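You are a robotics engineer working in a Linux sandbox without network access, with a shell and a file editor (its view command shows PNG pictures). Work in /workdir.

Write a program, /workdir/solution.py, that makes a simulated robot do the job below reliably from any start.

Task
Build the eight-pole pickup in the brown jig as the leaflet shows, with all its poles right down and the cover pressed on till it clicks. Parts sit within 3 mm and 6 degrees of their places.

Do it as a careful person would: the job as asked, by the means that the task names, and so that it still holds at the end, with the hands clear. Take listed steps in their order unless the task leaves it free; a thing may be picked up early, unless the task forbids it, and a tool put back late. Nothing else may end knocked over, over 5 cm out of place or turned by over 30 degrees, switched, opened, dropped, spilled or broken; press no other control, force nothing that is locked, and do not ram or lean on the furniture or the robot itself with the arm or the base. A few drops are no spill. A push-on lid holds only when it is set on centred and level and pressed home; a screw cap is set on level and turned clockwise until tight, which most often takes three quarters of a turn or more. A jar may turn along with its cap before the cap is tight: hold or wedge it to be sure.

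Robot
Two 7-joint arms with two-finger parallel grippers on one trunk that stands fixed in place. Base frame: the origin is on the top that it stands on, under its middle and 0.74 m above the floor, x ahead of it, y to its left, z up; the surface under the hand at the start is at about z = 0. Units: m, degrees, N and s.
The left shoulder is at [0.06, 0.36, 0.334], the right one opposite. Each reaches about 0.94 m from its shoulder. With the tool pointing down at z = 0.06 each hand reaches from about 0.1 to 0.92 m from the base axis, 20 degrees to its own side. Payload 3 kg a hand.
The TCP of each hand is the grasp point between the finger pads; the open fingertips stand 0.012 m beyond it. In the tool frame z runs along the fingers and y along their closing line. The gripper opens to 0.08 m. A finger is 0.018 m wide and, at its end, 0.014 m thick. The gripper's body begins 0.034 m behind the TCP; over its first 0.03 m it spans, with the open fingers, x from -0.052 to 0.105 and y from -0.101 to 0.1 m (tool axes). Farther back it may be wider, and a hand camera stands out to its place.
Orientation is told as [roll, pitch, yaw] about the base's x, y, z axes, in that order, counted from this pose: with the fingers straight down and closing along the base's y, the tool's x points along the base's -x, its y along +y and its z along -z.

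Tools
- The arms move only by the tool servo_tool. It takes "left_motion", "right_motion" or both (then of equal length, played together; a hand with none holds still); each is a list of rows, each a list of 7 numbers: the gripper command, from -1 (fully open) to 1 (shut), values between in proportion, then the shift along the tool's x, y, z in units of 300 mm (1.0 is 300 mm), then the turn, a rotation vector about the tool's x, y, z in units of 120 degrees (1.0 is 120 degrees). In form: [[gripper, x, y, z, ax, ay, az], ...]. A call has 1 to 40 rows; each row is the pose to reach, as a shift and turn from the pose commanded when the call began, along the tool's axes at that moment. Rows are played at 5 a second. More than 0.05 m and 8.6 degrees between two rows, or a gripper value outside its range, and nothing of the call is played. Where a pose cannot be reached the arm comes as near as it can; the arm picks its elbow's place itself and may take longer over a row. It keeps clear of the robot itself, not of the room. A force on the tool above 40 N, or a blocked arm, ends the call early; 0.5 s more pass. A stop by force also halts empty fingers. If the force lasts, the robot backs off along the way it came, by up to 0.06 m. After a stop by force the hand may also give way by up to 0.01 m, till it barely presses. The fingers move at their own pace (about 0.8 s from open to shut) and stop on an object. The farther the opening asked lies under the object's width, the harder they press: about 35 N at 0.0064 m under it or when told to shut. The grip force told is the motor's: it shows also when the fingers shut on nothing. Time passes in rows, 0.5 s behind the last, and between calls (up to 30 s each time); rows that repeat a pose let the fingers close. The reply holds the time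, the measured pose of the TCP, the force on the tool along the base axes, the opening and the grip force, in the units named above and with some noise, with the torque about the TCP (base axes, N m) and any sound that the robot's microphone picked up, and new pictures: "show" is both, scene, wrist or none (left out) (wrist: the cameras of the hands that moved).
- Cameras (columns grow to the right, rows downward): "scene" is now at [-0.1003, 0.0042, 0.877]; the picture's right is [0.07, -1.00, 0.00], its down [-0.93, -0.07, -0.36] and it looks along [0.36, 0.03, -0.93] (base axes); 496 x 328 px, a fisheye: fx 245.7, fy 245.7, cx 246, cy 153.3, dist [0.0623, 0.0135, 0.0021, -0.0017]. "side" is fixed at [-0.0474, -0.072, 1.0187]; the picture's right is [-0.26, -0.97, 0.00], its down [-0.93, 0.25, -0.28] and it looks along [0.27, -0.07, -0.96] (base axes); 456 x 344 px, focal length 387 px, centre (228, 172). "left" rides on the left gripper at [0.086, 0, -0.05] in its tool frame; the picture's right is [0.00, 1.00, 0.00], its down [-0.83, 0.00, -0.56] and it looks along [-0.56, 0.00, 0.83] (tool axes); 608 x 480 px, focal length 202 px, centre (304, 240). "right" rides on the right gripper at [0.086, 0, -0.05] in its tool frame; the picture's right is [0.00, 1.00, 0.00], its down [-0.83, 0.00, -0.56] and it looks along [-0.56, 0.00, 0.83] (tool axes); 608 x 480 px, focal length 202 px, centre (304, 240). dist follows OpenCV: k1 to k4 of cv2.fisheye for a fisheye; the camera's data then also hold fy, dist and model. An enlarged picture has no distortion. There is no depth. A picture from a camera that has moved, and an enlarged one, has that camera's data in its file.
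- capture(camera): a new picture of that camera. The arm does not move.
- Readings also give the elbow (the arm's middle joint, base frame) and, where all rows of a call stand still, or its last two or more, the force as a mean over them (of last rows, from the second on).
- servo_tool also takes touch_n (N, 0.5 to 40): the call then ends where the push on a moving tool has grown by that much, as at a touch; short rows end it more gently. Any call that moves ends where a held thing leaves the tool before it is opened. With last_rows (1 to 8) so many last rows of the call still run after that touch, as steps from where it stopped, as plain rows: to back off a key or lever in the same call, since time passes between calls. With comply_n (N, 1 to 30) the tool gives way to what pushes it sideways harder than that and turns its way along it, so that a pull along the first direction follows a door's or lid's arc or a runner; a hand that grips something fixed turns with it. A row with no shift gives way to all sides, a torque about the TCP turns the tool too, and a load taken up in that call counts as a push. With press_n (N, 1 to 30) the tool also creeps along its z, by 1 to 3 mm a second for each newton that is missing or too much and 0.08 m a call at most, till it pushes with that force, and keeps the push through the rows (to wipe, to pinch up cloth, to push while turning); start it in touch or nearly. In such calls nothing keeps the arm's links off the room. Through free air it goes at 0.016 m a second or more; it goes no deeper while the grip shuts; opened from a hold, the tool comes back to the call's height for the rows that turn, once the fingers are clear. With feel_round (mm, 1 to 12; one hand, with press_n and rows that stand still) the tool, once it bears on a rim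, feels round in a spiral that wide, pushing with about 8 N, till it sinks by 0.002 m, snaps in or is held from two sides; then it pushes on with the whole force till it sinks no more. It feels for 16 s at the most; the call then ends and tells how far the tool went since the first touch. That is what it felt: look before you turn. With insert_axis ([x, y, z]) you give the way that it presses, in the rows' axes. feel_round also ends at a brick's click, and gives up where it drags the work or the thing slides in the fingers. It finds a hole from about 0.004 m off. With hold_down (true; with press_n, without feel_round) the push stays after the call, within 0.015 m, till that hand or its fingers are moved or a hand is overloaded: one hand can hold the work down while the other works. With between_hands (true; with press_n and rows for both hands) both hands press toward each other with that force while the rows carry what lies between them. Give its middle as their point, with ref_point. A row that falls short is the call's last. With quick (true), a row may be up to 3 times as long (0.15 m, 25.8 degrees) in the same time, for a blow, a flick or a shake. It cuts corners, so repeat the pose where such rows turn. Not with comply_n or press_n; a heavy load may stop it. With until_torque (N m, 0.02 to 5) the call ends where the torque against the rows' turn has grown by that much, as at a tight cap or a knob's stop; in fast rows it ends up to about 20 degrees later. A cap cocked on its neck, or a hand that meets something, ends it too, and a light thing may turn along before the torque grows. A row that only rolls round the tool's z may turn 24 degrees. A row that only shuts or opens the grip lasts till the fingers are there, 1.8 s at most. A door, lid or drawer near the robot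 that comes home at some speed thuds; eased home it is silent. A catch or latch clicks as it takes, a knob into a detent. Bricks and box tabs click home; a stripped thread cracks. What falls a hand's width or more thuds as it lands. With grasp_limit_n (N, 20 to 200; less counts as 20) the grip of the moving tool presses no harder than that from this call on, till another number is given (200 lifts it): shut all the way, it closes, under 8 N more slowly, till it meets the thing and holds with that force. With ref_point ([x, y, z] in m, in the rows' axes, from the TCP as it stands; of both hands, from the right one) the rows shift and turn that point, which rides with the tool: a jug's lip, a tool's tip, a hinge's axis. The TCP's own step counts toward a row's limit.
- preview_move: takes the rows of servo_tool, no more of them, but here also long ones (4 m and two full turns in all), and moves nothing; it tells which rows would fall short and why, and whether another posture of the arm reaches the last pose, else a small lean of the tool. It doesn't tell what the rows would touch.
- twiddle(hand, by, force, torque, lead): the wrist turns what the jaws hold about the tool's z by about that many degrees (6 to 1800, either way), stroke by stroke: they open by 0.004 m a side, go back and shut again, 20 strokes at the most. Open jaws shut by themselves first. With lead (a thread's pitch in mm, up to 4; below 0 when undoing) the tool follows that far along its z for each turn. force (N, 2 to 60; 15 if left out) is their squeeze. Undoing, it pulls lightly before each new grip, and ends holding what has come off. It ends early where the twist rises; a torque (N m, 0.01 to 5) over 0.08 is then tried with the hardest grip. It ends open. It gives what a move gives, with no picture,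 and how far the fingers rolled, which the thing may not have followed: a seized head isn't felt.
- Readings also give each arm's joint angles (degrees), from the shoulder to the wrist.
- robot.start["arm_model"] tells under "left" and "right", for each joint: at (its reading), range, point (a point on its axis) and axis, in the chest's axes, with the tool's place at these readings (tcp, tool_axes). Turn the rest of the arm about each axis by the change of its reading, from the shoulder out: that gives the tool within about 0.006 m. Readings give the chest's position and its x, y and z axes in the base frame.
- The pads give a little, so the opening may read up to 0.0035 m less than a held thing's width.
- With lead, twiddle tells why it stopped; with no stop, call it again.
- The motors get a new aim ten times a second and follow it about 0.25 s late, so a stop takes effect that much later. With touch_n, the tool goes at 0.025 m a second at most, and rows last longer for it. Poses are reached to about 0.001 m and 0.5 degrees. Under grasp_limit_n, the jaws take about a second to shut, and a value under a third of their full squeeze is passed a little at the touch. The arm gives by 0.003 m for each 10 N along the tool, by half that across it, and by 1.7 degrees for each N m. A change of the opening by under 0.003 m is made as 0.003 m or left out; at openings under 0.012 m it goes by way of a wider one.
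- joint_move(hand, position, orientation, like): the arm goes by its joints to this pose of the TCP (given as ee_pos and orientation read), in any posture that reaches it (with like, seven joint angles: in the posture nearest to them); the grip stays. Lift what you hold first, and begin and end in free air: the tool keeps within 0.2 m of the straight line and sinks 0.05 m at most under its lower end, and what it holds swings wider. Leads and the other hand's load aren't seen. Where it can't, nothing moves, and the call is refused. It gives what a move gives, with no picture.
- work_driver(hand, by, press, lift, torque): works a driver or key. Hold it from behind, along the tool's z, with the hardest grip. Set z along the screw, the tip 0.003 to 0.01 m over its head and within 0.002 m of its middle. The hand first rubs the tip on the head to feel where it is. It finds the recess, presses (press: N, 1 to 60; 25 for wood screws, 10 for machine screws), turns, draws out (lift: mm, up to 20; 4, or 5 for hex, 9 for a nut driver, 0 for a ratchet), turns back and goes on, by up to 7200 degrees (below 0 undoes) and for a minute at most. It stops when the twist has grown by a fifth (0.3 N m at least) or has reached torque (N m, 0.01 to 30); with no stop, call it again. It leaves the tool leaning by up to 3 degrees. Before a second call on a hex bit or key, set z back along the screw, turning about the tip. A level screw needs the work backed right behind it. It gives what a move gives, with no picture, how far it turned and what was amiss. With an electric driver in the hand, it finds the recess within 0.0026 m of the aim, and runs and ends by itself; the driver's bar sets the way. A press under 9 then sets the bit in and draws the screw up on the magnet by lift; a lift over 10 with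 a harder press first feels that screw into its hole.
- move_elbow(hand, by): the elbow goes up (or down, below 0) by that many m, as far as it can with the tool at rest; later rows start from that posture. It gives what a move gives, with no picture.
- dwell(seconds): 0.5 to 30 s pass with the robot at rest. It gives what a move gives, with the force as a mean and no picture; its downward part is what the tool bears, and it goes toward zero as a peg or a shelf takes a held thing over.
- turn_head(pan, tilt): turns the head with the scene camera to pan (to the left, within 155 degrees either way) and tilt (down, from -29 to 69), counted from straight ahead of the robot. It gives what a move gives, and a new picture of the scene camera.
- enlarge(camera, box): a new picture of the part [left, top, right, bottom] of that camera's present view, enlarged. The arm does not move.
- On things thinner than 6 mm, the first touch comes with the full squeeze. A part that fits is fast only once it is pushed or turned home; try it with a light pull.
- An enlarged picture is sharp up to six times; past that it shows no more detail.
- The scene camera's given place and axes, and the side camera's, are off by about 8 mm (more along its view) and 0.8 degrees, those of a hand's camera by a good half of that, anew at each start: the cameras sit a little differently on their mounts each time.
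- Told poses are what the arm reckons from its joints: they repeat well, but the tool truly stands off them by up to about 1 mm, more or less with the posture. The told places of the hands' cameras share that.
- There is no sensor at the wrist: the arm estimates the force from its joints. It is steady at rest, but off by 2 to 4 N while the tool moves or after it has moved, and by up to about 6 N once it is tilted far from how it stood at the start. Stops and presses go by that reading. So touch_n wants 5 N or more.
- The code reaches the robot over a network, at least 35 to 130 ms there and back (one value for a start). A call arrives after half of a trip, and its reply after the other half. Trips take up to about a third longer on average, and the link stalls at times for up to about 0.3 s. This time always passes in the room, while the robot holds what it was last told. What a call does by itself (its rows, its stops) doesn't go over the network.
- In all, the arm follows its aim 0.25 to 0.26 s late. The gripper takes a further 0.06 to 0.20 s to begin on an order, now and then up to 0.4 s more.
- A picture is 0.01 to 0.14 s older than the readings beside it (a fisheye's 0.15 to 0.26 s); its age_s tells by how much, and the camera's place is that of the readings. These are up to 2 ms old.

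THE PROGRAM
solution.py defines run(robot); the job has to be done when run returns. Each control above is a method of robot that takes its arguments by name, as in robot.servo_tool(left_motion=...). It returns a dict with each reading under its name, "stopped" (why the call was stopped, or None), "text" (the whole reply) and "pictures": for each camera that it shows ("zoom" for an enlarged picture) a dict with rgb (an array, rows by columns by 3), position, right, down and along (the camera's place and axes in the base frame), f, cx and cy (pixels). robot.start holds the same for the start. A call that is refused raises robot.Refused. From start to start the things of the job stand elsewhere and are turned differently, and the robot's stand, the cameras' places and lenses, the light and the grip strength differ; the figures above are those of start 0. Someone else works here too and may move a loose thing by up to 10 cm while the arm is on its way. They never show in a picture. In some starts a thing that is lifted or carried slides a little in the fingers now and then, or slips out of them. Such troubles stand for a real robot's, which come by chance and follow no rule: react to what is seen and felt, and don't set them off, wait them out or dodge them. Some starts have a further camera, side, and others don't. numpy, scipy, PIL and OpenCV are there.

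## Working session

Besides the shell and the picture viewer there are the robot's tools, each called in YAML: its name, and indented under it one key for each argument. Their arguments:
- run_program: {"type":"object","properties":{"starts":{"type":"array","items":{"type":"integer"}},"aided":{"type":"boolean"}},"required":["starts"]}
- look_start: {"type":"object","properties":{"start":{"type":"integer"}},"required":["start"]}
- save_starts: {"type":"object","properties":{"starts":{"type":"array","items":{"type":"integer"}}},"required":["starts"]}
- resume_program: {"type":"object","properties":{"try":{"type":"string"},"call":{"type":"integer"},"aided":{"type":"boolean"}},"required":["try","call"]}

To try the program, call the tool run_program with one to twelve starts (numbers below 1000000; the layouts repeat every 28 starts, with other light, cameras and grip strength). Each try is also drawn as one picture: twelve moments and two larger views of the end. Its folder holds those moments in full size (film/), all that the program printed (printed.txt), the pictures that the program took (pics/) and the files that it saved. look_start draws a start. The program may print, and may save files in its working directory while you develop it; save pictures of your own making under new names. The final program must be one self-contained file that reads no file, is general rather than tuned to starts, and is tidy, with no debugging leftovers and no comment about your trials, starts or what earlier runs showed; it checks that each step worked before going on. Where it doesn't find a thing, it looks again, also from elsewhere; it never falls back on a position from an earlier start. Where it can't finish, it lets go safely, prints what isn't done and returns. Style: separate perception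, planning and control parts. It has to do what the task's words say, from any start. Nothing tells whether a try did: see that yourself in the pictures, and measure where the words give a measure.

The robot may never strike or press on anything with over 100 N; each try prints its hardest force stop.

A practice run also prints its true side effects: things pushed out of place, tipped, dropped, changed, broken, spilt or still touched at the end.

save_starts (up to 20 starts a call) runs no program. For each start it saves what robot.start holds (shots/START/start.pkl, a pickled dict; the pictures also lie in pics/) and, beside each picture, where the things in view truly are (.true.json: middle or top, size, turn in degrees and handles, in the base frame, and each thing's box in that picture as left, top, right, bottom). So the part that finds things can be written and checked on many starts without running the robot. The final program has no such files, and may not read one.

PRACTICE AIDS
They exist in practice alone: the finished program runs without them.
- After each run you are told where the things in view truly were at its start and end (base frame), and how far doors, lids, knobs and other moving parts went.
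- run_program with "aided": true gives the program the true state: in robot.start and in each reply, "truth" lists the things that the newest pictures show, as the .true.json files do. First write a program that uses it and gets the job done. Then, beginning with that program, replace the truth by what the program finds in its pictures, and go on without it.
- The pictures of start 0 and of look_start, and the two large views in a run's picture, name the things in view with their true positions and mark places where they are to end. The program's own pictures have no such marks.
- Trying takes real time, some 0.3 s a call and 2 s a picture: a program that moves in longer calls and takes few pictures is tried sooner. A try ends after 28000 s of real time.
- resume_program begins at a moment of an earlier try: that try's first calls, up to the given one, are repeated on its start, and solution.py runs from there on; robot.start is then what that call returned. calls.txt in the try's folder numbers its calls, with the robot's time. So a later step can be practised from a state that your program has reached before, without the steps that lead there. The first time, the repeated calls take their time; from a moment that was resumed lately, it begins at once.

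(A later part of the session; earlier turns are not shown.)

```bash
cd /workdir; cat > /tmp/a.py <<'E'
import pickle, json, glob
names=set()
for s in range(30):
    t=json.load(open(f'shots/{s}/pics/000_scene.true.json'))
    d=pickle.load(open(f'shots/{s}/start.pkl','rb'))
    print('---',s,len(d['pictures']),d['left_ee_pos'],d['right_ee_pos'],d['head pan, tilt'], d['left_orientation'], d['right_orientation'],d['pictures']['left']['f'],d['pictures']['right']['f'],d['pictures']['right']['rgb'].shape)
    def f(x):
        c=x.get('centre') or x.get('top') or x.get('middle')
        return f"{x['name'].split()[-1][:4]} {int(c[0]*1000)},{int(c[1]*1000)}"
    print('; '.join(f(x) for x in t['things'] if 'boxed' not in x['name'] and 'carton' not in x['name']))
    for x in t['things']:
        if x['name'] not in names:
            names.add(x['name'])
            if s>0: print(x)
E
python3 /tmp/a.py
```

```text
--- 0 4 [0.6082, -0.033, 0.3222] [0.3674, -0.5507, 0.2486] [4.1, 68.8] [0.0, 0.0, 0.0] [0.0, 0.0, 0.0] 202.0 202.0 (480, 608, 3)
base 246,-260; magn 143,-117; coil 225,-43; coil 111,-219; piec 341,-415; piec 435,-35; piec 454,-104; piec 281,-369; piec 346,-313; piec 389,-189; cove 340,-66; leaf 581,-150
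--- 1 4 [0.5768, -0.0984, 0.3373] [0.4747, -0.4752, 0.3014] [-19.0, 50.2] [-0.1, -0.1, 0.1] [0.0, 0.0, 0.0] 202.0 202.0 (480, 608, 3)
base 159,-109; magn 278,-283; coil 208,-312; coil 452,-91; piec 446,-21; piec 408,-404; piec 372,-166; piec 298,-382; piec 381,-195; piec 373,-234; cove 329,-71; leaf 590,-140
--- 2 4 [0.5579, -0.044, 0.2762] [0.0691, -0.7797, 0.3026] [-56.3, 65.2] [0.0, 0.1, 0.1] [0.0, 0.0, 0.0] 202.0 202.0 (480, 608, 3)
base 232,-262; magn 100,-488; coil 204,-382; coil 193,-539; piec 244,-334; piec 245,-536; piec 323,-579; piec 256,-492; piec 385,-458; piec 411,-608; piec 336,-315; cove 411,-299; leaf 614,180
{'name': 'brown shipping carton left bottom flap', 'centre': [0.03, -0.8, 0.008], 'handles': [[0.0, -0.824, 0.009]], 'moves': 'turns', 'axis': [0.0, -1.0, 0.03], 'pivot': [0.068, -0.8, 0.008], 'now': 0.0, 'shut_open': [90.0, 0.0], 'box': [298, 81, 327, 111]}
{'name': 'brown shipping carton left wall', 'centre': [0.115, -0.8, 0.008], 'moves': 'turns', 'axis': [-1.0, 0.0, 0.0], 'pivot': [0.115, -0.875, 0.009], 'now': 2.0, 'shut_open': [90.0, 0.0], 'box': [279, 72, 313, 104]}
{'name': 'hardware leaflet', 'centre': [0.614, 0.18, 0.133], 'size': [0.42, 0.193, 0.265], 'yaw': -90.0, 'tilt': 0, 'foot_top_z': [0.0, 0.265], 'box': [-16, 127, 121, 260]}
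{'name': 'brown shipping carton front bottom flap', 'centre': [0.026, -0.83, 0.002], 'handles': [[-0.004, -0.796, 0.002]], 'moves': 'turns', 'axis': [0.0, 1.0, 0.0], 'pivot': [0.064, -0.83, 0.002], 'now': 0.0, 'shut_open': [90.0, 0.0], 'box': [299, 82, 328, 112]}
--- 3 4 [0.5423, -0.0355, 0.2482] [0.3451, -0.533, 0.2558] [-32.2, 54.8] [0.0, 0.1, 0.0] [0.0, -0.1, -0.1] 202.0 202.0 (480, 608, 3)
base 105,-185; magn 179,-207; coil 268,-279; coil 322,-483; piec 217,-253; piec 416,-233; piec 383,-336; piec 295,-118; piec 193,-370; piec 279,-361; piec 464,-307; piec 380,-240; cove 271,-171; leaf 589,-241
--- 4 4 [0.4849, -0.0217, 0.2931] [0.3243, -0.4489, 0.3228] [-35.3, 68.8] [0.0, 0.0, 0.0] [0.0, 0.0, 0.0] 202.0 202.0 (480, 608, 3)
base 242,-58; magn 107,-237; coil 82,-135; coil 447,-131; piec 164,-98; piec 403,-360; piec 307,-340; piec 379,-225; piec 245,-273; piec 216,-161; piec 244,-211; piec 366,-288; cove 357,-63; leaf 585,-160
--- 5 4 [0.4851, -0.016, 0.2981] [0.3698, -0.5213, 0.2846] [-16.7, 56.0] [0.0, 0.0, 0.0] [0.0, 0.0, 0.0] 202.0 202.0 (480, 608, 3)
base 210,-233; magn 300,-329; coil 200,-344; coil 432,-92; piec 469,-19; piec 391,-70; piec 463,-194; piec 309,-270; piec 421,-381; piec 367,-289; piec 370,-161; cove 274,-56; leaf 594,-167
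--- 6 4 [0.5546, 0.0767, 0.2441] [0.4728, -0.4749, 0.2924] [-15.1, 66.4] [0.0, 0.0, 0.0] [0.0, 0.0, -0.1] 202.0 202.0 (480, 608, 3)
base 159,-86; magn 170,-178; coil 274,-325; coil 449,-83; piec 390,-348; piec 458,-359; piec 375,-169; piec 367,-300; cove 353,-75; leaf 593,-162; leaf 614,380; body 346,221
{'name': 'teal guitar body', 'centre': [0.346, 0.221, 0.035], 'size': [0.423, 0.296, 0.07], 'yaw': -90.0, 'tilt': 0, 'foot_top_z': [0.0, 0.07], 'box': [106, 116, 204, 200]}
--- 7 4 [0.5757, -0.0253, 0.279] [0.3437, -0.4855, 0.3475] [-47.6, 68.8] [0.0, 0.0, 0.0] [0.1, 0.0, 0.0] 202.0 202.0 (480, 608, 3)
base 242,-317; magn 154,-155; coil 210,-167; coil 442,-130; piec 358,-272; piec 373,-355; piec 372,-307; piec 463,-351; piec 454,-17; piec 267,-136; piec 375,-409; piec 266,-177; cove 253,-55; leaf 594,-146
--- 8 4 [0.5801, -0.1064, 0.3094] [0.3569, -0.5479, 0.3397] [-39.9, 58.6] [0.0, 0.0, -0.1] [-0.2, 0.0, 0.3] 202.0 202.0 (480, 608, 3)
base 111,-163; magn 142,-267; coil 216,-273; coil 326,-366; piec 445,-29; piec 419,-96; piec 284,-273; piec 401,-152; piec 269,-199; piec 408,-125; cove 336,-61; leaf 581,-196
--- 9 4 [0.5294, -0.014, 0.2661] [0.4699, -0.4798, 0.2827] [-10.0, 65.5] [0.0, 0.0, 0.0] [0.0, 0.0, 0.1] 202.0 202.0 (480, 608, 3)
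base 104,-187; magn 334,-350; coil 231,-359; coil 450,-106; piec 332,-278; piec 385,-211; piec 386,-159; cove 364,-74; leaf 592,-242; body 346,221; leaf 614,380
{'name': 'brown shipping carton left top flap', 'centre': [0.2, -0.6, 0.008], 'handles': [[0.23, -0.6, 0.008]], 'moves': 'turns', 'axis': [0.0, 1.0, -0.03], 'pivot': [0.162, -0.6, 0.008], 'now': 0.0, 'shut_open': [90.0, 0.0]}
--- 10 4 [0.5643, -0.0252, 0.2951] [0.3804, -0.4791, 0.3266] [-61.3, 68.8] [0.0, 0.0, 0.0] [0.2, -0.1, -0.1] 202.0 202.0 (480, 608, 3)
base 190,-87; magn 253,-306; coil 187,-239; coil 431,-106; piec 370,-175; piec 376,-413; piec 269,-222; piec 208,-353; piec 262,-410; piec 259,-111; piec 261,-364; cove 352,-67; leaf 587,-134
--- 11 4 [0.5743, -0.0432, 0.2823] [0.4603, -0.4891, 0.3092] [2.5, 68.8] [0.0, -0.1, 0.0] [0.0, -0.1, 0.0] 202.0 202.0 (480, 608, 3)
base 164,-102; magn 333,-304; coil 241,-288; coil 453,-65; piec 400,-400; piec 382,-223; piec 289,-118; piec 380,-252; cove 283,-55; leaf 596,-160
{'name': 'brown shipping carton front top flap', 'centre': [0.204, -0.63, 0.002], 'handles': [[0.234, -0.63, 0.002]], 'moves': 'turns', 'axis': [0.0, -1.0, 0.0], 'pivot': [0.166, -0.63, 0.002], 'now': 0.0, 'shut_open': [90.0, 0.0]}
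--- 12 4 [0.5831, -0.0406, 0.2562] [0.4847, -0.4653, 0.2943] [-11.7, 64.6] [0.0, 0.0, 0.0] [0.0, 0.0, 0.0] 202.0 202.0 (480, 608, 3)
base 241,-94; magn 233,-301; coil 114,-45; coil 457,-78; piec 337,-271; piec 308,-318; piec 355,-393; piec 418,-382; piec 440,-146; piec 307,-366; cove 384,-78; leaf 594,-119
--- 13 4 [0.5515, -0.0932, 0.3222] [0.3048, -0.4343, 0.3475] [-44.0, 62.6] [0.2, 0.0, -0.3] [0.1, 0.1, 0.0] 202.0 202.0 (480, 608, 3)
base 148,-87; magn 358,-394; coil 255,-395; coil 132,-226; piec 262,-89; piec 188,-299; piec 227,-147; piec 223,-314; piec 365,-273; piec 258,-143; piec 431,-82; piec 185,-204; cove 351,-67; leaf 571,-204
--- 14 4 [0.5703, -0.0137, 0.2398] [0.0689, -0.7797, 0.2422] [-49.5, 41.2] [0.0, 0.0, 0.0] [0.0, 0.0, 0.0] 202.0 202.0 (480, 608, 3)
base 197,-298; magn 254,-545; coil 330,-481; coil 425,-308; piec 276,-426; piec 344,-318; piec 257,-254; piec 133,-497; piec 210,-472; piec 240,-477; piec 340,-550; piec 278,-330; cove 335,-265
--- 15 4 [0.5368, 0.0026, 0.2482] [0.5001, -0.4642, 0.3394] [-10.4, 47.4] [0.0, 0.0, -0.1] [0.0, 0.0, 0.0] 202.0 202.0 (480, 608, 3)
base 162,-250; magn 88,-124; coil 300,-319; coil 452,-79; piec 372,-221; piec 432,-171; piec 410,-133; piec 390,-17; cove 266,-36; leaf 587,-126; body 346,221; leaf 614,380
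--- 16 4 [0.5554, -0.0692, 0.3268] [0.3681, -0.409, 0.2764] [9.4, 56.7] [0.0, 0.0, 0.0] [0.0, 0.0, -0.1] 202.0 202.0 (480, 608, 3)
base 204,-53; magn 300,-396; coil 96,-210; coil 375,-407; piec 387,-298; piec 461,-83; piec 374,-195; piec 302,-304; piec 250,-258; piec 219,-182; piec 374,-131; cove 331,-60; leaf 582,-166
--- 17 4 [0.673, 0.0354, 0.3172] [0.3723, -0.376, 0.2706] [-59.9, 58.3] [0.0, 0.0, 0.0] [-0.1, 0.1, 0.0] 202.0 202.0 (480, 608, 3)
base 237,-213; magn 193,-381; coil 125,-156; coil 438,-143; piec 364,-296; piec 256,-291; piec 381,-141; piec 371,-214; piec 303,-369; piec 372,-250; piec 236,-98; piec 311,-301; cove 294,-33; leaf 588,-145
--- 18 4 [0.5973, -0.0016, 0.348] [0.3212, -0.4976, 0.3468] [-31.5, 68.1] [0.1, 0.0, -0.1] [0.0, 0.0, 0.0] 202.0 202.0 (480, 608, 3)
base 231,-81; magn 230,-356; coil 253,-255; coil 414,-61; piec 304,-14; piec 330,-281; piec 198,-324; piec 278,-181; piec 236,-342; piec 151,-70; piec 400,-156; cove 333,-92; leaf 590,-237
--- 19 4 [0.5993, -0.0183, 0.2731] [0.4842, -0.4394, 0.2893] [17.1, 68.8] [0.0, 0.0, 0.0] [0.0, 0.0, 0.0] 202.0 202.0 (480, 608, 3)
base 193,-140; magn 206,-289; coil 261,-351; coil 403,-65; piec 236,-68; piec 180,-15; piec 72,-193; piec 387,-408; piec 451,-165; cove 307,-33; leaf 586,-141; leaf 614,380
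--- 20 4 [0.4837, -0.0363, 0.3012] [0.3795, -0.4991, 0.2633] [14.7, 52.9] [0.0, 0.0, 0.0] [0.0, 0.1, 0.0] 202.0 202.0 (480, 608, 3)
base 101,-139; magn 185,-139; coil 199,-314; coil 431,-117; piec 319,-312; piec 374,-115; piec 266,-185; piec 349,-390; piec 331,-275; piec 366,-327; piec 372,-205; piec 400,-18; cove 289,-68; leaf 579,-150
--- 21 4 [0.4852, -0.0013, 0.3439] [0.3167, -0.4735, 0.3434] [-8.2, 68.8] [0.0, -0.1, 0.0] [0.1, 0.0, 0.0] 202.0 202.0 (480, 608, 3)
base 138,-127; magn 339,-431; coil 219,-380; coil 438,-207; piec 188,-263; piec 406,-510; piec 280,-428; piec 347,-376; piec 187,-496; piec 277,-459; piec 270,-497; cove 236,-189; leaf 579,-250; body 346,121
--- 22 4 [0.5571, -0.0557, 0.3138] [0.4727, -0.5079, 0.2431] [-24.9, 68.8] [0.0, 0.0, 0.0] [0.0, 0.1, 0.1] 202.0 202.0 (480, 608, 3)
base 160,-70; magn 151,-254; coil 227,-313; coil 444,-115; piec 324,-296; piec 382,-205; cove 326,-89; leaf 595,-110
{'name': 'boxed bridge', 'centre': [0.3, -0.82, 0.014], 'size': [0.088, 0.048, 0.028], 'yaw': -90.0, 'tilt': 0, 'foot_top_z': [0.0, 0.028]}
--- 23 4 [0.4845, -0.0208, 0.2703] [0.3979, -0.4477, 0.3415] [-8.8, 68.8] [0.0, 0.0, 0.0] [0.1, -0.1, 0.0] 202.0 202.0 (480, 608, 3)
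base 221,-52; magn 303,-343; coil 195,-212; coil 423,-78; piec 194,-127; piec 253,-156; piec 371,-171; piec 339,-16; piec 357,-323; piec 277,-253; cove 335,-65; leaf 593,-122; body 346,221
--- 24 4 [0.6514, -0.0175, 0.2856] [0.3938, -0.5306, 0.3166] [9.0, 62.4] [0.0, 0.0, 0.0] [0.0, 0.0, 0.0] 202.0 202.0 (480, 608, 3)
base 221,-83; magn 226,-255; coil 104,-159; coil 317,-334; piec 372,-119; piec 275,-190; piec 422,-124; piec 361,-272; piec 220,-168; cove 353,-46; leaf 570,-203
--- 25 4 [0.4834, -0.0367, 0.3004] [0.3705, -0.5405, 0.2634] [12.1, 56.4] [0.0, 0.1, 0.0] [0.0, 0.1, 0.2] 202.0 202.0 (480, 608, 3)
base 158,-141; magn 342,-365; coil 82,-164; coil 195,-59; piec 249,-183; piec 391,-162; piec 244,-211; piec 240,-285; piec 306,-412; piec 459,-96; cove 370,-74; leaf 593,-193
--- 26 4 [0.6134, 0.0271, 0.2689] [0.4374, -0.5116, 0.3484] [-16.6, 50.7] [0.0, 0.0, 0.0] [0.0, 0.0, 0.0] 202.0 202.0 (480, 608, 3)
base 97,-164; magn 241,-293; coil 285,-363; coil 428,-94; piec 279,-138; piec 371,-230; piec 262,-175; piec 359,-383; piec 293,-109; piec 306,-272; cove 359,-67; leaf 579,-150; leaf 614,380
--- 27 4 [0.4841, -0.0285, 0.274] [0.4148, -0.516, 0.266] [-11.1, 56.5] [0.0, 0.0, 0.0] [0.0, 0.0, 0.0] 202.0 202.0 (480, 608, 3)
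base 138,-41; magn 312,-356; coil 216,-308; coil 442,-91; piec 360,-271; piec 273,-294; piec 328,-285; piec 463,-16; cove 355,-51; leaf 595,-117; body 346,221
--- 28 4 [0.5464, -0.037, 0.3085] [0.3562, -0.5498, 0.3046] [-39.4, 68.8] [0.0, 0.0, 0.0] [0.0, 0.0, 0.0] 202.0 202.0 (480, 608, 3)
base 246,-260; magn 143,-117; coil 225,-43; coil 111,-219; piec 341,-415; piec 435,-35; piec 454,-104; piec 281,-369; piec 346,-313; piec 389,-189; cove 340,-66; leaf 581,-150
--- 29 4 [0.6241, 0.0031, 0.2645] [0.3724, -0.5321, 0.31] [-28.0, 55.8] [0.0, 0.0, 0.0] [0.0, 0.0, 0.0] 202.0 202.0 (480, 608, 3)
base 159,-109; magn 278,-283; coil 208,-312; coil 452,-91; piec 446,-21; piec 408,-404; piec 372,-166; piec 298,-382; piec 381,-195; piec 373,-234; cove 329,-71; leaf 590,-140
```

```bash
cd /workdir; mkdir -p v; cat > /tmp/a.py <<'E'
import pickle, cv2, numpy as np
for name,ss in (('a',[0,1,2,3,4,5]),('b',[6,13,14,18,19,21])):
    ims=[]
    for s in ss:
        d=pickle.load(open(f'shots/{s}/start.pkl','rb'))
        im=d['pictures']['side']['rgb'][:,:,::-1]
        print(im.shape, d['pictures']['scene']['rgb'].shape)
        im=cv2.resize(im,(684,516),interpolation=cv2.INTER_CUBIC)
        ims.append(im)
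    cv2.imwrite(f'v/side_{name}.png',np.vstack([np.hstack(ims[:3]),np.hstack(ims[3:])]))
E
python3 /tmp/a.py
```

```text
(344, 456, 3) (328, 496, 3)
(344, 456, 3) (328, 496, 3)
(344, 456, 3) (328, 496, 3)
(344, 456, 3) (328, 496, 3)
(344, 456, 3) (328, 496, 3)
(344, 456, 3) (328, 496, 3)
(344, 456, 3) (328, 496, 3)
(344, 456, 3) (328, 496, 3)
(344, 456, 3) (328, 496, 3)
(344, 456, 3) (328, 496, 3)
(344, 456, 3) (328, 496, 3)
(344, 456, 3) (328, 496, 3)
```

View /workdir/v/side_a.png

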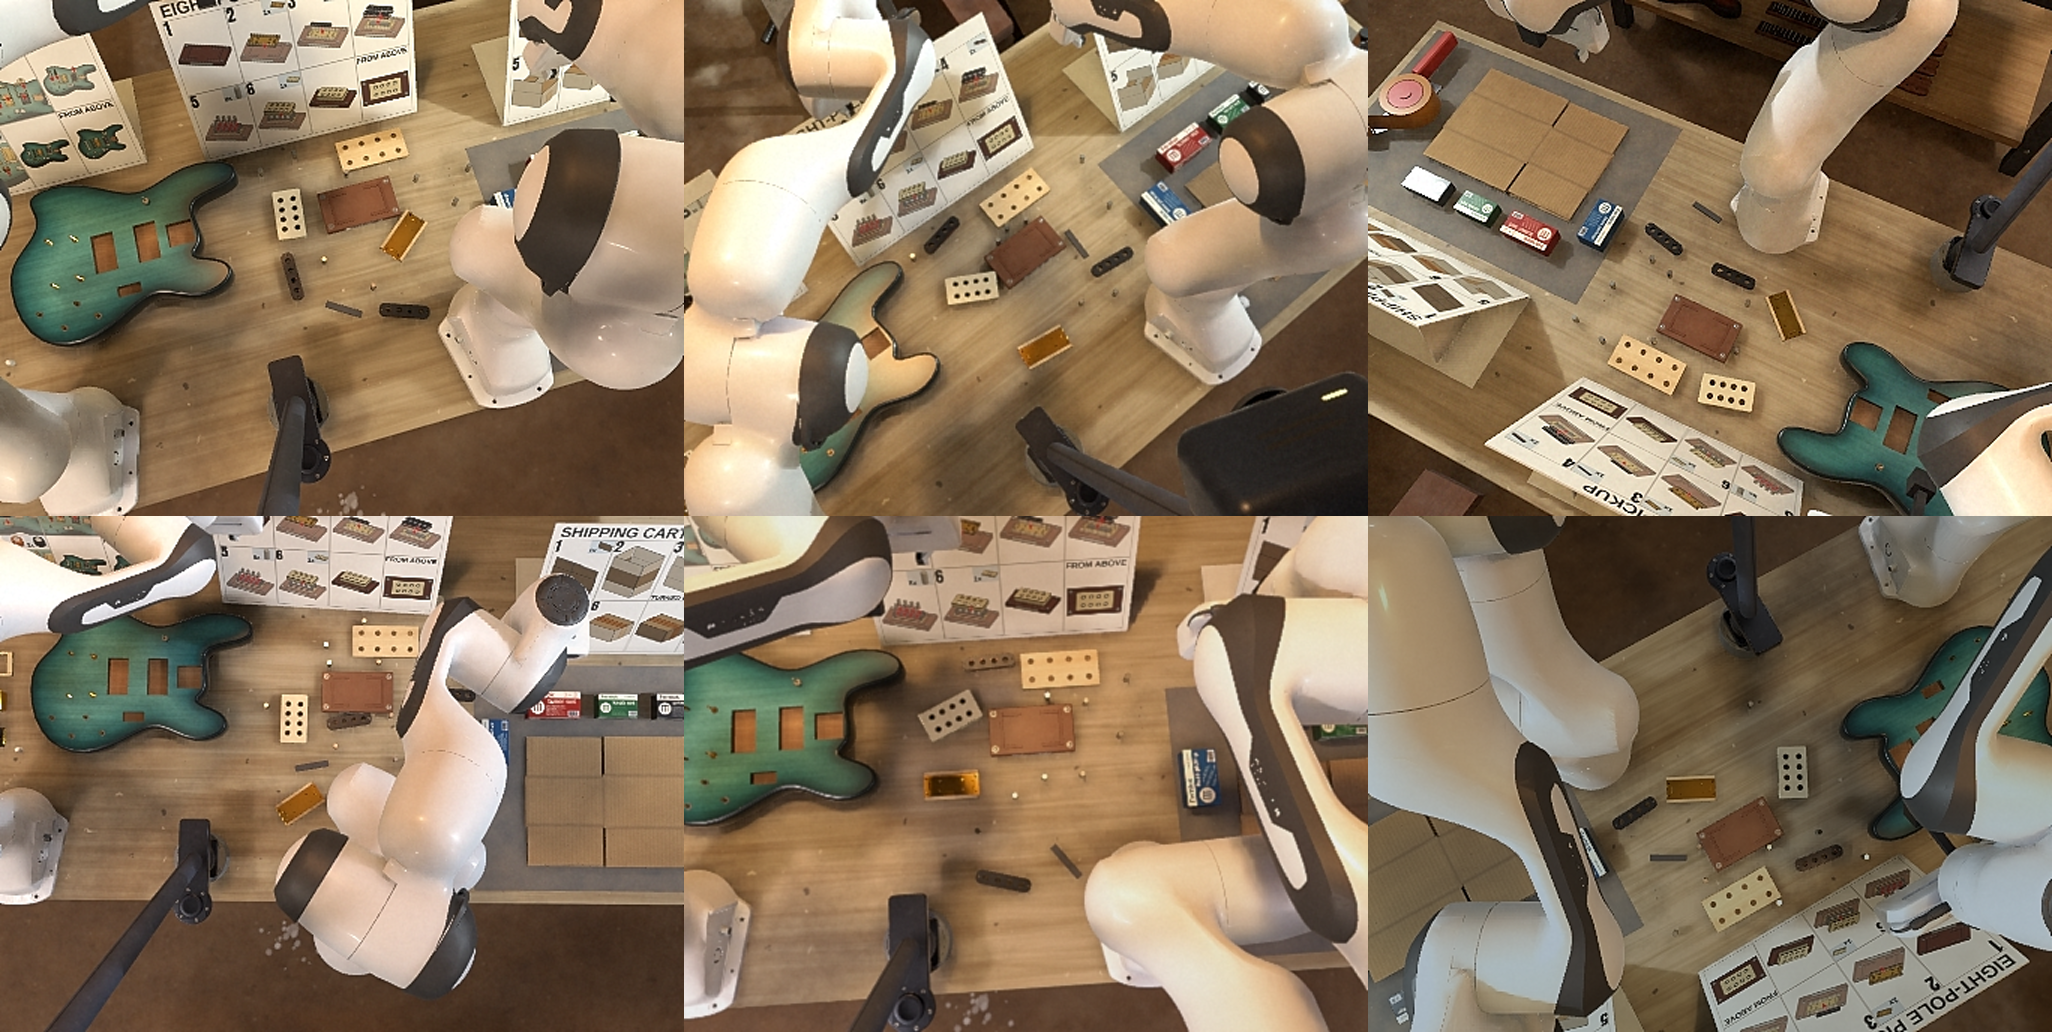

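```bash
cd /workdir; cat > solution.py <<'E'
import numpy as np, cv2, pickle
from scipy.spatial.transform import Rotation as Rot
R0=np.diag([-1.,1,-1])
def rot_of(o): return Rot.from_euler('xyz',o,degrees=True).as_matrix()@R0
def move(robot,hand,p,o,st,g=-1,**kw):
    p0=np.array(st[hand+'_ee_pos']); Ra=rot_of(st[hand+'_orientation']); Rb=rot_of(o)
    d=Ra.T@(np.array(p)-p0); w=Rot.from_matrix(Ra.T@Rb).as_rotvec()
    n=int(max(np.linalg.norm(d)/0.04,np.degrees(np.linalg.norm(w))/7))+1
    rows=[[g,*(d*k/n/0.3),*(np.degrees(w)*k/n/120)] for k in range(1,n+1)]
    rows.append(rows[-1])
    r=robot.servo_tool(**{hand+'_motion':rows},**kw)
    print(r['text'])
    return r
def run(robot):
    st=robot.start
    st=move(robot,'left',[0.35,0.3,0.35],[0,0,0],st)
    st=robot.turn_head(pan=-20,tilt=55)
    print(st['text'])
    r=robot.enlarge(camera='scene',box=[180,60,330,160]); print(r['text'])
    print({k:(v.shape if k=='rgb' else v) for k,v in r['pictures']['zoom'].items()})
    st=move(robot,'right',[0.33,-0.2,0.25],[0,0,0],st,show='both')
    st=move(robot,'right',[0.33,-0.15,0.2],[0,-35,0],st,show='both')
    for box in ([100,0,304,160],[304,0,508,160],[100,130,304,290],[304,130,508,290]):
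        r=robot.enlarge(camera='right',box=box); print(r['text'])
        print({k:(v.shape if k=='rgb' else v) for k,v in r['pictures']['zoom'].items()})
    st=move(robot,'right',[0.30,-0.2,0.2],[0,0,0],st,show='both')
E
```

```text
(no output)
```

run_program:
  starts: [0]
  aided: true

```text
start 0: the program ran to its end; ended at 11 s after 10 calls; force stops 0; side effects: none; picture: runs/003_start0/film.png
truly, at the start (base frame, m): brass baseplate middle [0.246, -0.26, 0.009], turned 130.0 degrees; flat ceramic magnet middle [0.143, -0.117, 0.003], turned -122.0 degrees; wound copper coil middle [0.225, -0.043, 0.006], turned 2.0 degrees; wound copper coil middle [0.111, -0.219, 0.006], turned 71.0 degrees; steel pole piece middle [0.341, -0.415, 0.012], turned -29.0 degrees; steel pole piece middle [0.435, -0.035, 0.012], turned -109.0 degrees; steel pole piece middle [0.454, -0.104, 0.012], turned 95.0 degrees; steel pole piece middle [0.281, -0.369, 0.012], turned 123.0 degrees; steel pole piece middle [0.346, -0.313, 0.012], turned 35.0 degrees; steel pole piece middle [0.389, -0.189, 0.012], turned -40.0 degrees; cream pickup cover middle [0.34, -0.066, 0.008], turned -6.0 degrees; boxed tuner set middle [0.3, -0.575, 0.017], turned -90.0 degrees; pickup leaflet middle [0.581, -0.15, 0.133], turned -90.0 degrees; carton leaflet middle [0.504, -0.72, 0.133], turned -90.0 degrees; boxed knob set middle [0.3, -0.7, 0.015], turned -90.0 degrees; boxed pickup middle [0.225, -0.46, 0.018], turned 0.0 degrees
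truly, at the end (base frame, m): brass baseplate middle [0.246, -0.26, 0.009], turned 130.0 degrees; flat ceramic magnet middle [0.143, -0.117, 0.003], turned -122.0 degrees; wound copper coil middle [0.225, -0.043, 0.006], turned 2.0 degrees; wound copper coil middle [0.111, -0.219, 0.006], turned 71.0 degrees; steel pole piece middle [0.341, -0.415, 0.012], turned -29.0 degrees; steel pole piece middle [0.435, -0.035, 0.012], turned -109.0 degrees; steel pole piece middle [0.454, -0.104, 0.012], turned 95.0 degrees; steel pole piece middle [0.281, -0.369, 0.012], turned 123.0 degrees; steel pole piece middle [0.236, -0.106, 0.012], turned -135.0 degrees; steel pole piece middle [0.346, -0.313, 0.012], turned 35.0 degrees; steel pole piece middle [0.167, -0.177, 0.012], turned 176.0 degrees; steel pole piece middle [0.389, -0.189, 0.012], turned -40.0 degrees; cream pickup cover middle [0.34, -0.066, 0.008], turned -6.0 degrees; pickup leaflet middle [0.581, -0.15, 0.133], turned -90.0 degrees; boxed pickup middle [0.225, -0.46, 0.018], turned 0.0 degrees; teal guitar body middle [0.346, 0.221, 0.035], turned -90.0 degrees
truly, parts that move: brown shipping carton left top flap turns from 90 (shut) to 0 (open) degrees: 0 at the start, 0 to 0 on the way, 0 at the end
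ight_orientation: [0.3, -35.0, -0.3]
right_contact_force: [-1.6, -0.2, -1.4]
right_torque: [-0.05, -0.17, 0.08]
right_grip_width: 0.08
right_finger_force: 0.1
right_joint angles: [-5.7, -52.0, 83.1, 173.3, 73.8, 18.2, 6.4]
right_elbow: [-0.1741, -0.2541, 0.536]
right joints allow a turn about the tool's z of: [110.0, -210.0]
chest position: [0.0001, 0.0001, 0.3339]
chest axes: [[1.0, 0.0, 0.0], [0.0, 1.0, 0.0], [0.0, 0.0, 1.0]]
head pan, tilt: [-20.0, 55.0]
2.98 times; it has an f, cx and cy of its own
{'position': array([ 0.2298, -0.1489,  0.1922]), 'right': array([0.0016, 1.    , 0.0044]), 'down': array([ 0.3552, -0.0046,  0.9348]), 'along': array([ 0.9348,  0.    , -0.3552]), 'f': 602.1, 'cx': 608.0, 'cy': 715.3, 'age_s': 0.017, 'rgb': (480, 608, 3)}
2.98 times; it has an f, cx and cy of its own
{'position': array([ 0.2297, -0.1489,  0.1922]), 'right': array([0.0015, 1.    , 0.0043]), 'down': array([ 0.3554, -0.0045,  0.9347]), 'along': array([ 9.347e-01,  1.000e-04, -3.554e-01]), 'f': 602.1, 'cx': 0.0, 'cy': 715.3, 'age_s': 0.043, 'rgb': (480, 608, 3)}
2.98 times; it has an f, cx and cy of its own
{'position': array([ 0.2297, -0.1489,  0.1922]), 'right': array([0.0013, 1.    , 0.0043]), 'down': array([ 0.3556, -0.0044,  0.9346]), 'along': array([ 9.346e-01,  2.000e-04, -3.556e-01]), 'f': 602.1, 'cx': 608.0, 'cy': 329.4, 'age_s': 0.046, 'rgb': (480, 608, 3)}
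2.98 times; it has an f, cx and cy of its own
{'position': array([ 0.2297, -0.1489,  0.1922]), 'right': array([0.0013, 1.    , 0.0042]), 'down': array([ 0.3557, -0.0044,  0.9346]), 'along': array([ 9.346e-01,  3.000e-04, -3.557e-01]), 'f': 602.1, 'cx': 0.0, 'cy': 329.4, 'age_s': 0.039, 'rgb': (480, 608, 3)}
clock: 11.2
left_ee_pos: [0.3499, 0.2997, 0.3496]
left_orientation: [-0.1, 0.0, 0.0]
left_contact_force: [0.7, -1.6, -3.2]
left_torque: [0.25, -0.05, -0.05]
left_grip_width: 0.08
left_finger_force: 0.0
left_joint angles: [19.3, -48.7, -6.5, 157.6, -5.1, 71.0, 16.6]
left_elbow: [-0.1099, 0.4291, 0.604]
right_ee_pos: [0.3003, -0.2009, 0.2005]
right_orientation: [-0.2, 0.0, 0.1]
right_contact_force: [-0.2, -0.2, -1.2]
right_torque: [-0.05, 0.16, -0.15]
right_grip_width: 0.08
right_finger_force: 0.1
right_joint angles: [-13.1, -54.4, 57.4, 169.9, 51.9, 60.2, -3.3]
right_elbow: [-0.1491, -0.2401, 0.5538]
right joints allow a turn about the tool's z of: [130.0, -290.0]
chest position: [0.0001, 0.0001, 0.3339]
chest axes: [[1.0, 0.0, 0.0], [0.0, 1.0, 0.0], [0.0, 0.0, 1.0]]
head pan, tilt: [-20.0, 55.0]
```

```bash
cd /workdir; ls -R runs/003_start0; cat runs/003_start0/calls.txt | cut -c1-200; python3 - <<'E'
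import cv2,glob,numpy as np
fs=sorted(glob.glob('runs/003_start0/pics/*zoom*.png')); print(fs)
ims=[cv2.imread(f) for f in fs[1:]]
cv2.imwrite('v/leaf.png',np.vstack([np.hstack(ims[:2]),np.hstack(ims[2:])]))
E
```

```text
runs/003_start0:
calls.txt
film
film.png
pics
printed.txt
solution.py

runs/003_start0/film:
00_0s.png
01_0s.png
02_4s.png
03_4s.png
04_7s.png
05_7s.png
06_9s.png
07_9s.png
08_11s.png
09_11s.png
10_11s.png
11_11s.png

runs/003_start0/pics:
000_left.json
000_left.png
000_right.json
000_right.png
000_scene.json
000_scene.png
000_side.json
000_side.png
002_scene.json
002_scene.png
003_zoom.json
003_zoom.png
004_right.json
004_right.png
004_scene.json
004_scene.png
005_right.json
005_right.png
005_scene.json
005_scene.png
006_zoom.json
006_zoom.png
007_zoom.json
007_zoom.png
008_zoom.json
008_zoom.png
009_zoom.json
009_zoom.png
010_right.json
010_right.png
010_scene.json
010_scene.png
1 3.1 s servo_tool
2 4.5 s turn_head
3 4.5 s enlarge
4 7.1 s servo_tool
5 9.0 s servo_tool
6 9.1 s enlarge
7 9.2 s enlarge
8 9.2 s enlarge
9 9.3 s enlarge
10 11.2 s servo_tool
['runs/003_start0/pics/003_zoom.png', 'runs/003_start0/pics/006_zoom.png', 'runs/003_start0/pics/007_zoom.png', 'runs/003_start0/pics/008_zoom.png', 'runs/003_start0/pics/009_zoom.png']
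```

View /workdir/v/leaf.png

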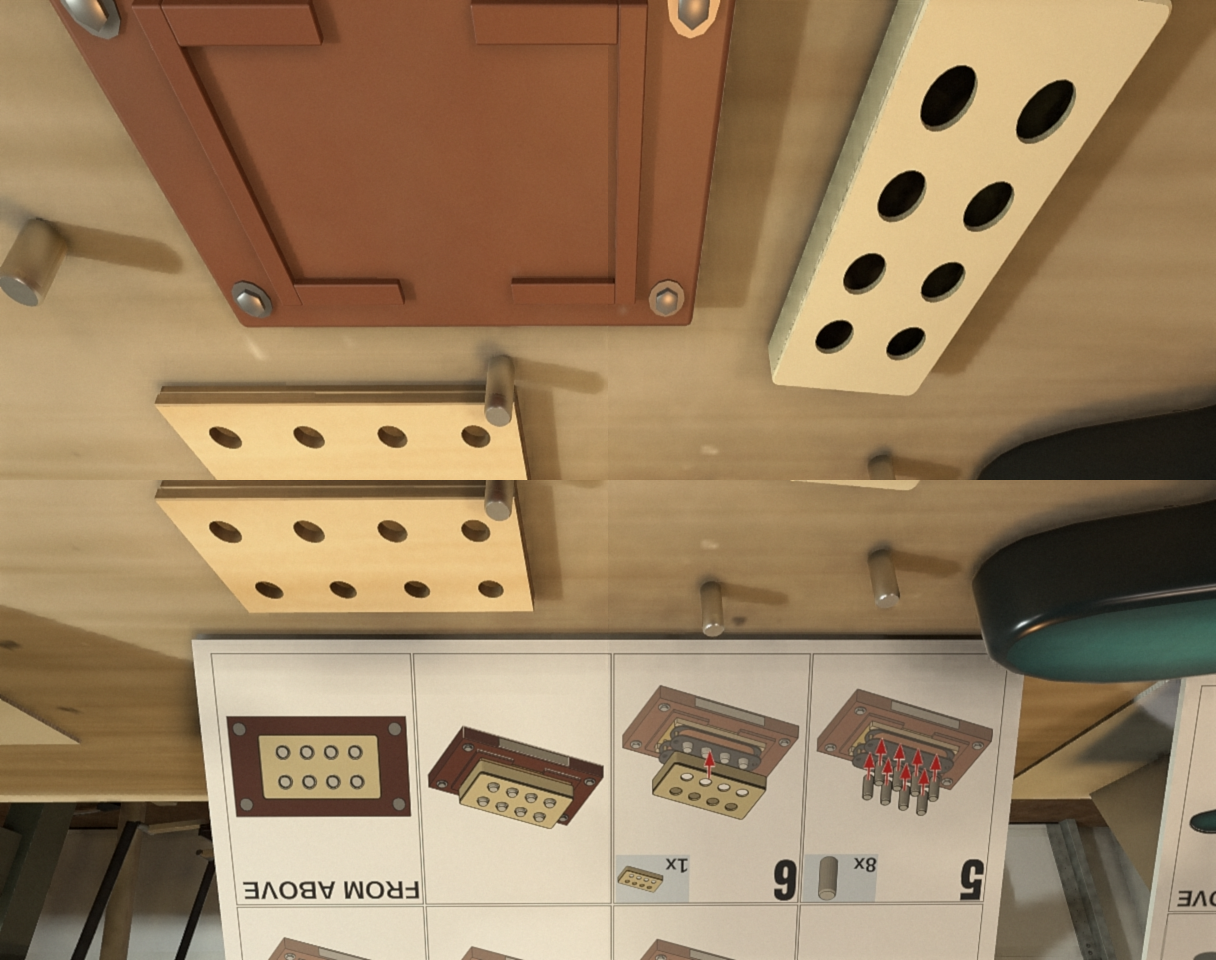

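View /workdir/runs/003_start0/film.png

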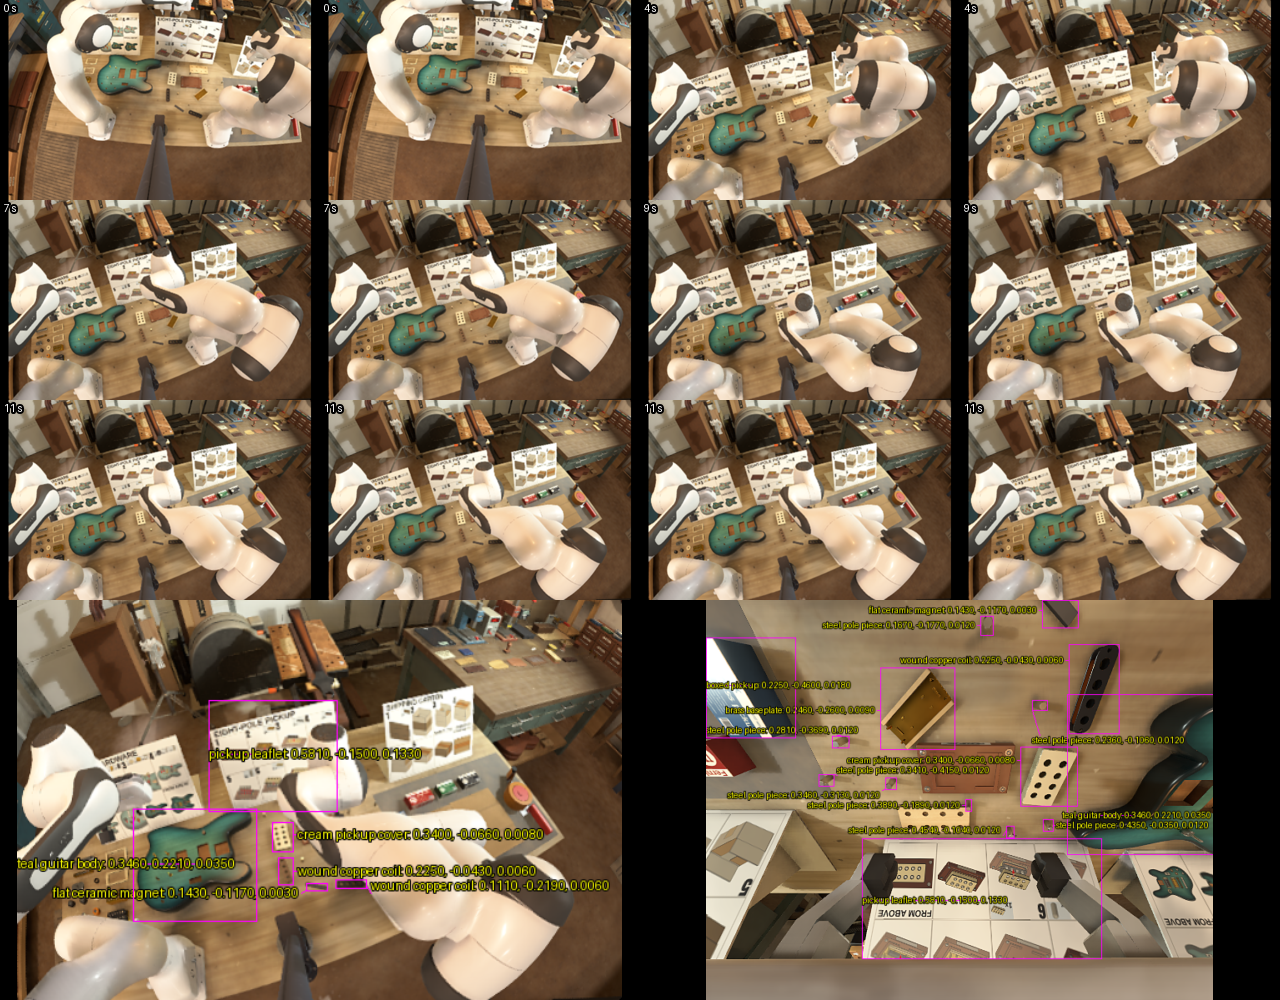

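```bash
cd /workdir; cat > explib.py <<'E'
import numpy as np, cv2, pickle
from scipy.spatial.transform import Rotation as Rot
R0=np.diag([-1.,1,-1])
def rot_of(o): return Rot.from_euler('xyz',o,degrees=True).as_matrix()@R0
def move(robot,hand,p,o,st,g=-1,**kw):
    p0=np.array(st[hand+'_ee_pos']); Ra=rot_of(st[hand+'_orientation']); Rb=rot_of(o)
    d=Ra.T@(np.array(p)-p0); w=Rot.from_matrix(Ra.T@Rb).as_rotvec()
    n=int(max(np.linalg.norm(d)/0.04,np.degrees(np.linalg.norm(w))/7))+1
    rows=[[g,*(d*k/n/0.3),*(np.degrees(w)*k/n/120)] for k in range(1,n+1)]
    rows.append(rows[-1])
    r=robot.servo_tool(**{hand+'_motion':rows},**kw)
    print(hand,p,o,'->',r[hand+'_ee_pos'],r[hand+'_orientation'],r[hand+'_joint angles'],r['stopped'],r[hand+'_contact_force'])
    return r
def campic(st,hand):
    R=rot_of(st[hand+'_orientation']); p=np.array(st[hand+'_ee_pos'])
    return p+R@[0.086,0,-0.05], R@[0,1,0], R@[-0.8265,0,-0.563], R@[-0.563,0,0.8265]
def zoom(robot,st,hand,P,k=6):
    c,r,d,a=campic(st,hand); v=np.array(P)-c
    u=304+202*(v@r)/(v@a); w=240+202*(v@d)/(v@a)
    W=608/k; H=480/k
    l=min(max(u-W/2,0),608-W); t=min(max(w-H/2,0),480-H)
    return robot.enlarge(camera=hand,box=[l,t,l+W,t+H])
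E
cat explib.py > solution.py; cat >> solution.py <<'E'
def run(robot):
    st=robot.start
    st=move(robot,'left',[0.38,-0.15,0.33],[0,0,0],st)
    st=move(robot,'left',[0.38,-0.15,0.33],[0,-25,0],st,show='wrist')
    for z,x in ((0.19,0.555),(0.07,0.51)):
        for y in (-0.30,-0.2,-0.1,0.0):
            zoom(robot,st,'left',[x,y,z],5)
    st=move(robot,'left',[0.38,0.0,0.30],[0,0,0],st)
    st=move(robot,'left',[0.27,-0.2,0.12],[0,0,0],st,show='wrist')
    zoom(robot,st,'left',[0.246,-0.26,0.009],3)
    zoom(robot,st,'left',[0.315,-0.19,0.01],2.5)
    zoom(robot,st,'left',[0.143,-0.117,0.003],3)
    zoom(robot,st,'left',[0.225,-0.043,0.006],3)
    st=move(robot,'left',[0.36,-0.19,0.10],[0,0,0],st,show='wrist')
    zoom(robot,st,'left',[0.315,-0.19,0.01],2)
    zoom(robot,st,'left',[0.34,-0.066,0.01],3)
    st=move(robot,'left',[0.29,-0.06,0.12],[0,0,0],st,show='wrist')
    zoom(robot,st,'left',[0.225,-0.043,0.006],3)
    st=move(robot,'left',[0.31,-0.25,0.08],[0,0,0],st,show='wrist')
    zoom(robot,st,'left',[0.246,-0.26,0.009],2)
E
```

```text
(no output)
```

run_program:
  starts: [0]
  aided: true

```text
start 0: the program ran to its end; ended at 13 s after 23 calls; force stops 0; side effects: none; picture: runs/004_start0/film.png
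truly, at the start (base frame, m): brass baseplate middle [0.246, -0.26, 0.009], turned 130.0 degrees; flat ceramic magnet middle [0.143, -0.117, 0.003], turned -122.0 degrees; wound copper coil middle [0.225, -0.043, 0.006], turned 2.0 degrees; wound copper coil middle [0.111, -0.219, 0.006], turned 71.0 degrees; steel pole piece middle [0.341, -0.415, 0.012], turned -29.0 degrees; steel pole piece middle [0.435, -0.035, 0.012], turned -109.0 degrees; steel pole piece middle [0.454, -0.104, 0.012], turned 95.0 degrees; steel pole piece middle [0.281, -0.369, 0.012], turned 123.0 degrees; steel pole piece middle [0.346, -0.313, 0.012], turned 35.0 degrees; steel pole piece middle [0.389, -0.189, 0.012], turned -40.0 degrees; cream pickup cover middle [0.34, -0.066, 0.008], turned -6.0 degrees; boxed tuner set middle [0.3, -0.575, 0.017], turned -90.0 degrees; pickup leaflet middle [0.581, -0.15, 0.133], turned -90.0 degrees; carton leaflet middle [0.504, -0.72, 0.133], turned -90.0 degrees; boxed knob set middle [0.3, -0.7, 0.015], turned -90.0 degrees; boxed pickup middle [0.225, -0.46, 0.018], turned 0.0 degrees
truly, at the end (base frame, m): brass baseplate middle [0.246, -0.26, 0.009], turned 130.0 degrees; flat ceramic magnet middle [0.143, -0.117, 0.003], turned -122.0 degrees; wound copper coil middle [0.225, -0.043, 0.006], turned 2.0 degrees; wound copper coil middle [0.111, -0.219, 0.006], turned 71.0 degrees; steel pole piece middle [0.341, -0.415, 0.012], turned -29.0 degrees; steel pole piece middle [0.435, -0.035, 0.012], turned -109.0 degrees; steel pole piece middle [0.454, -0.104, 0.012], turned 95.0 degrees; steel pole piece middle [0.281, -0.369, 0.012], turned 123.0 degrees; steel pole piece middle [0.236, -0.106, 0.012], turned -135.0 degrees;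 steel pole piece middle [0.346, -0.313, 0.012], turned 35.0 degrees; steel pole piece middle [0.389, -0.189, 0.012], turned -40.0 degrees; cream pickup cover middle [0.34, -0.066, 0.008], turned -6.0 degrees; boxed pickup middle [0.225, -0.46, 0.018], turned 0.0 degrees; boxed tuner set middle [0.3, -0.575, 0.017], turned -90.0 degrees; carton leaflet middle [0.504, -0.72, 0.133], turned -90.0 degrees; pickup leaflet middle [0.581, -0.15, 0.133], turned -90.0 degrees
truly, parts that move: brown shipping carton left top flap turns from 90 (shut) to 0 (open) degrees: 0 at the start, 0 to 0 on the way, 0 at the end
left [0.38, -0.15, 0.33] [0, 0, 0] -> [0.3796, -0.1498, 0.3301] [0.0, 0.0, 0.0] [44.4, 9.6, 14.3, 106.8, -2.6, 63.9, 59.7] None [-0.8, -1.0, -1.7]
left [0.38, -0.15, 0.33] [0, -25, 0] -> [0.38, -0.1502, 0.3305] [-0.2, -24.9, -0.2] [49.1, 4.5, 13.8, 117.2, -30.3, 50.4, 80.5] None [-1.8, -0.5, 0.5]
left [0.38, 0.0, 0.3] [0, 0, 0] -> [0.3799, 0.0002, 0.3003] [-0.1, -0.2, 0.3] [42.3, -9.3, 6.0, 134.1, 1.1, 55.0, 47.9] None [-2.3, -0.6, 1.2]
left [0.27, -0.2, 0.12] [0, 0, 0] -> [0.2696, -0.1996, 0.1185] [0.4, 0.1, 0.1] [58.3, 26.5, 11.4, 116.7, -8.3, 37.9, 75.2] None [-3.4, 0.3, -0.9]
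left [0.36, -0.19, 0.1] [0, 0, 0] -> [0.3597, -0.1899, 0.1001] [-0.1, 0.0, 0.1] [52.3, 32.2, 9.5, 110.1, -8.0, 38.2, 66.8] None [-1.5, 1.2, 0.4]
left [0.29, -0.06, 0.12] [0, 0, 0] -> [0.2905, -0.0598, 0.1201] [-0.1, 0.0, 0.1] [48.8, 10.9, 11.8, 141.7, -4.7, 27.5, 64.7] None [0.2, -2.5, -1.2]
left [0.31, -0.25, 0.08] [0, 0, 0] -> [0.309, -0.2504, 0.08] [0.0, 0.0, -0.4] [58.4, 39.2, 10.2, 101.3, -10.0, 40.3, 73.6] None [-1.5, 0.9, 2.0]
```

```bash
cd /workdir; python3 - <<'E'
import cv2,glob,numpy as np
fs=sorted(glob.glob('runs/004_start0/pics/*zoom*.png')); print(fs)
ims=[cv2.imread(f) for f in fs]
r=[i[::-1,::-1] for i in ims[:8]]
cv2.imwrite('v/leaf.png',np.vstack([np.hstack(r[:4][::-1]),np.hstack(r[4:][::-1])]))
cv2.imwrite('v/parts.png',np.vstack([np.hstack(ims[8:12]),np.hstack(ims[12:16])]))
E
```

```text
['runs/004_start0/pics/003_zoom.png', 'runs/004_start0/pics/004_zoom.png', 'runs/004_start0/pics/005_zoom.png', 'runs/004_start0/pics/006_zoom.png', 'runs/004_start0/pics/007_zoom.png', 'runs/004_start0/pics/008_zoom.png', 'runs/004_start0/pics/009_zoom.png', 'runs/004_start0/pics/010_zoom.png', 'runs/004_start0/pics/014_zoom.png', 'runs/004_start0/pics/015_zoom.png', 'runs/004_start0/pics/016_zoom.png', 'runs/004_start0/pics/017_zoom.png', 'runs/004_start0/pics/019_zoom.png', 'runs/004_start0/pics/020_zoom.png', 'runs/004_start0/pics/023_zoom.png', 'runs/004_start0/pics/025_zoom.png']
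```

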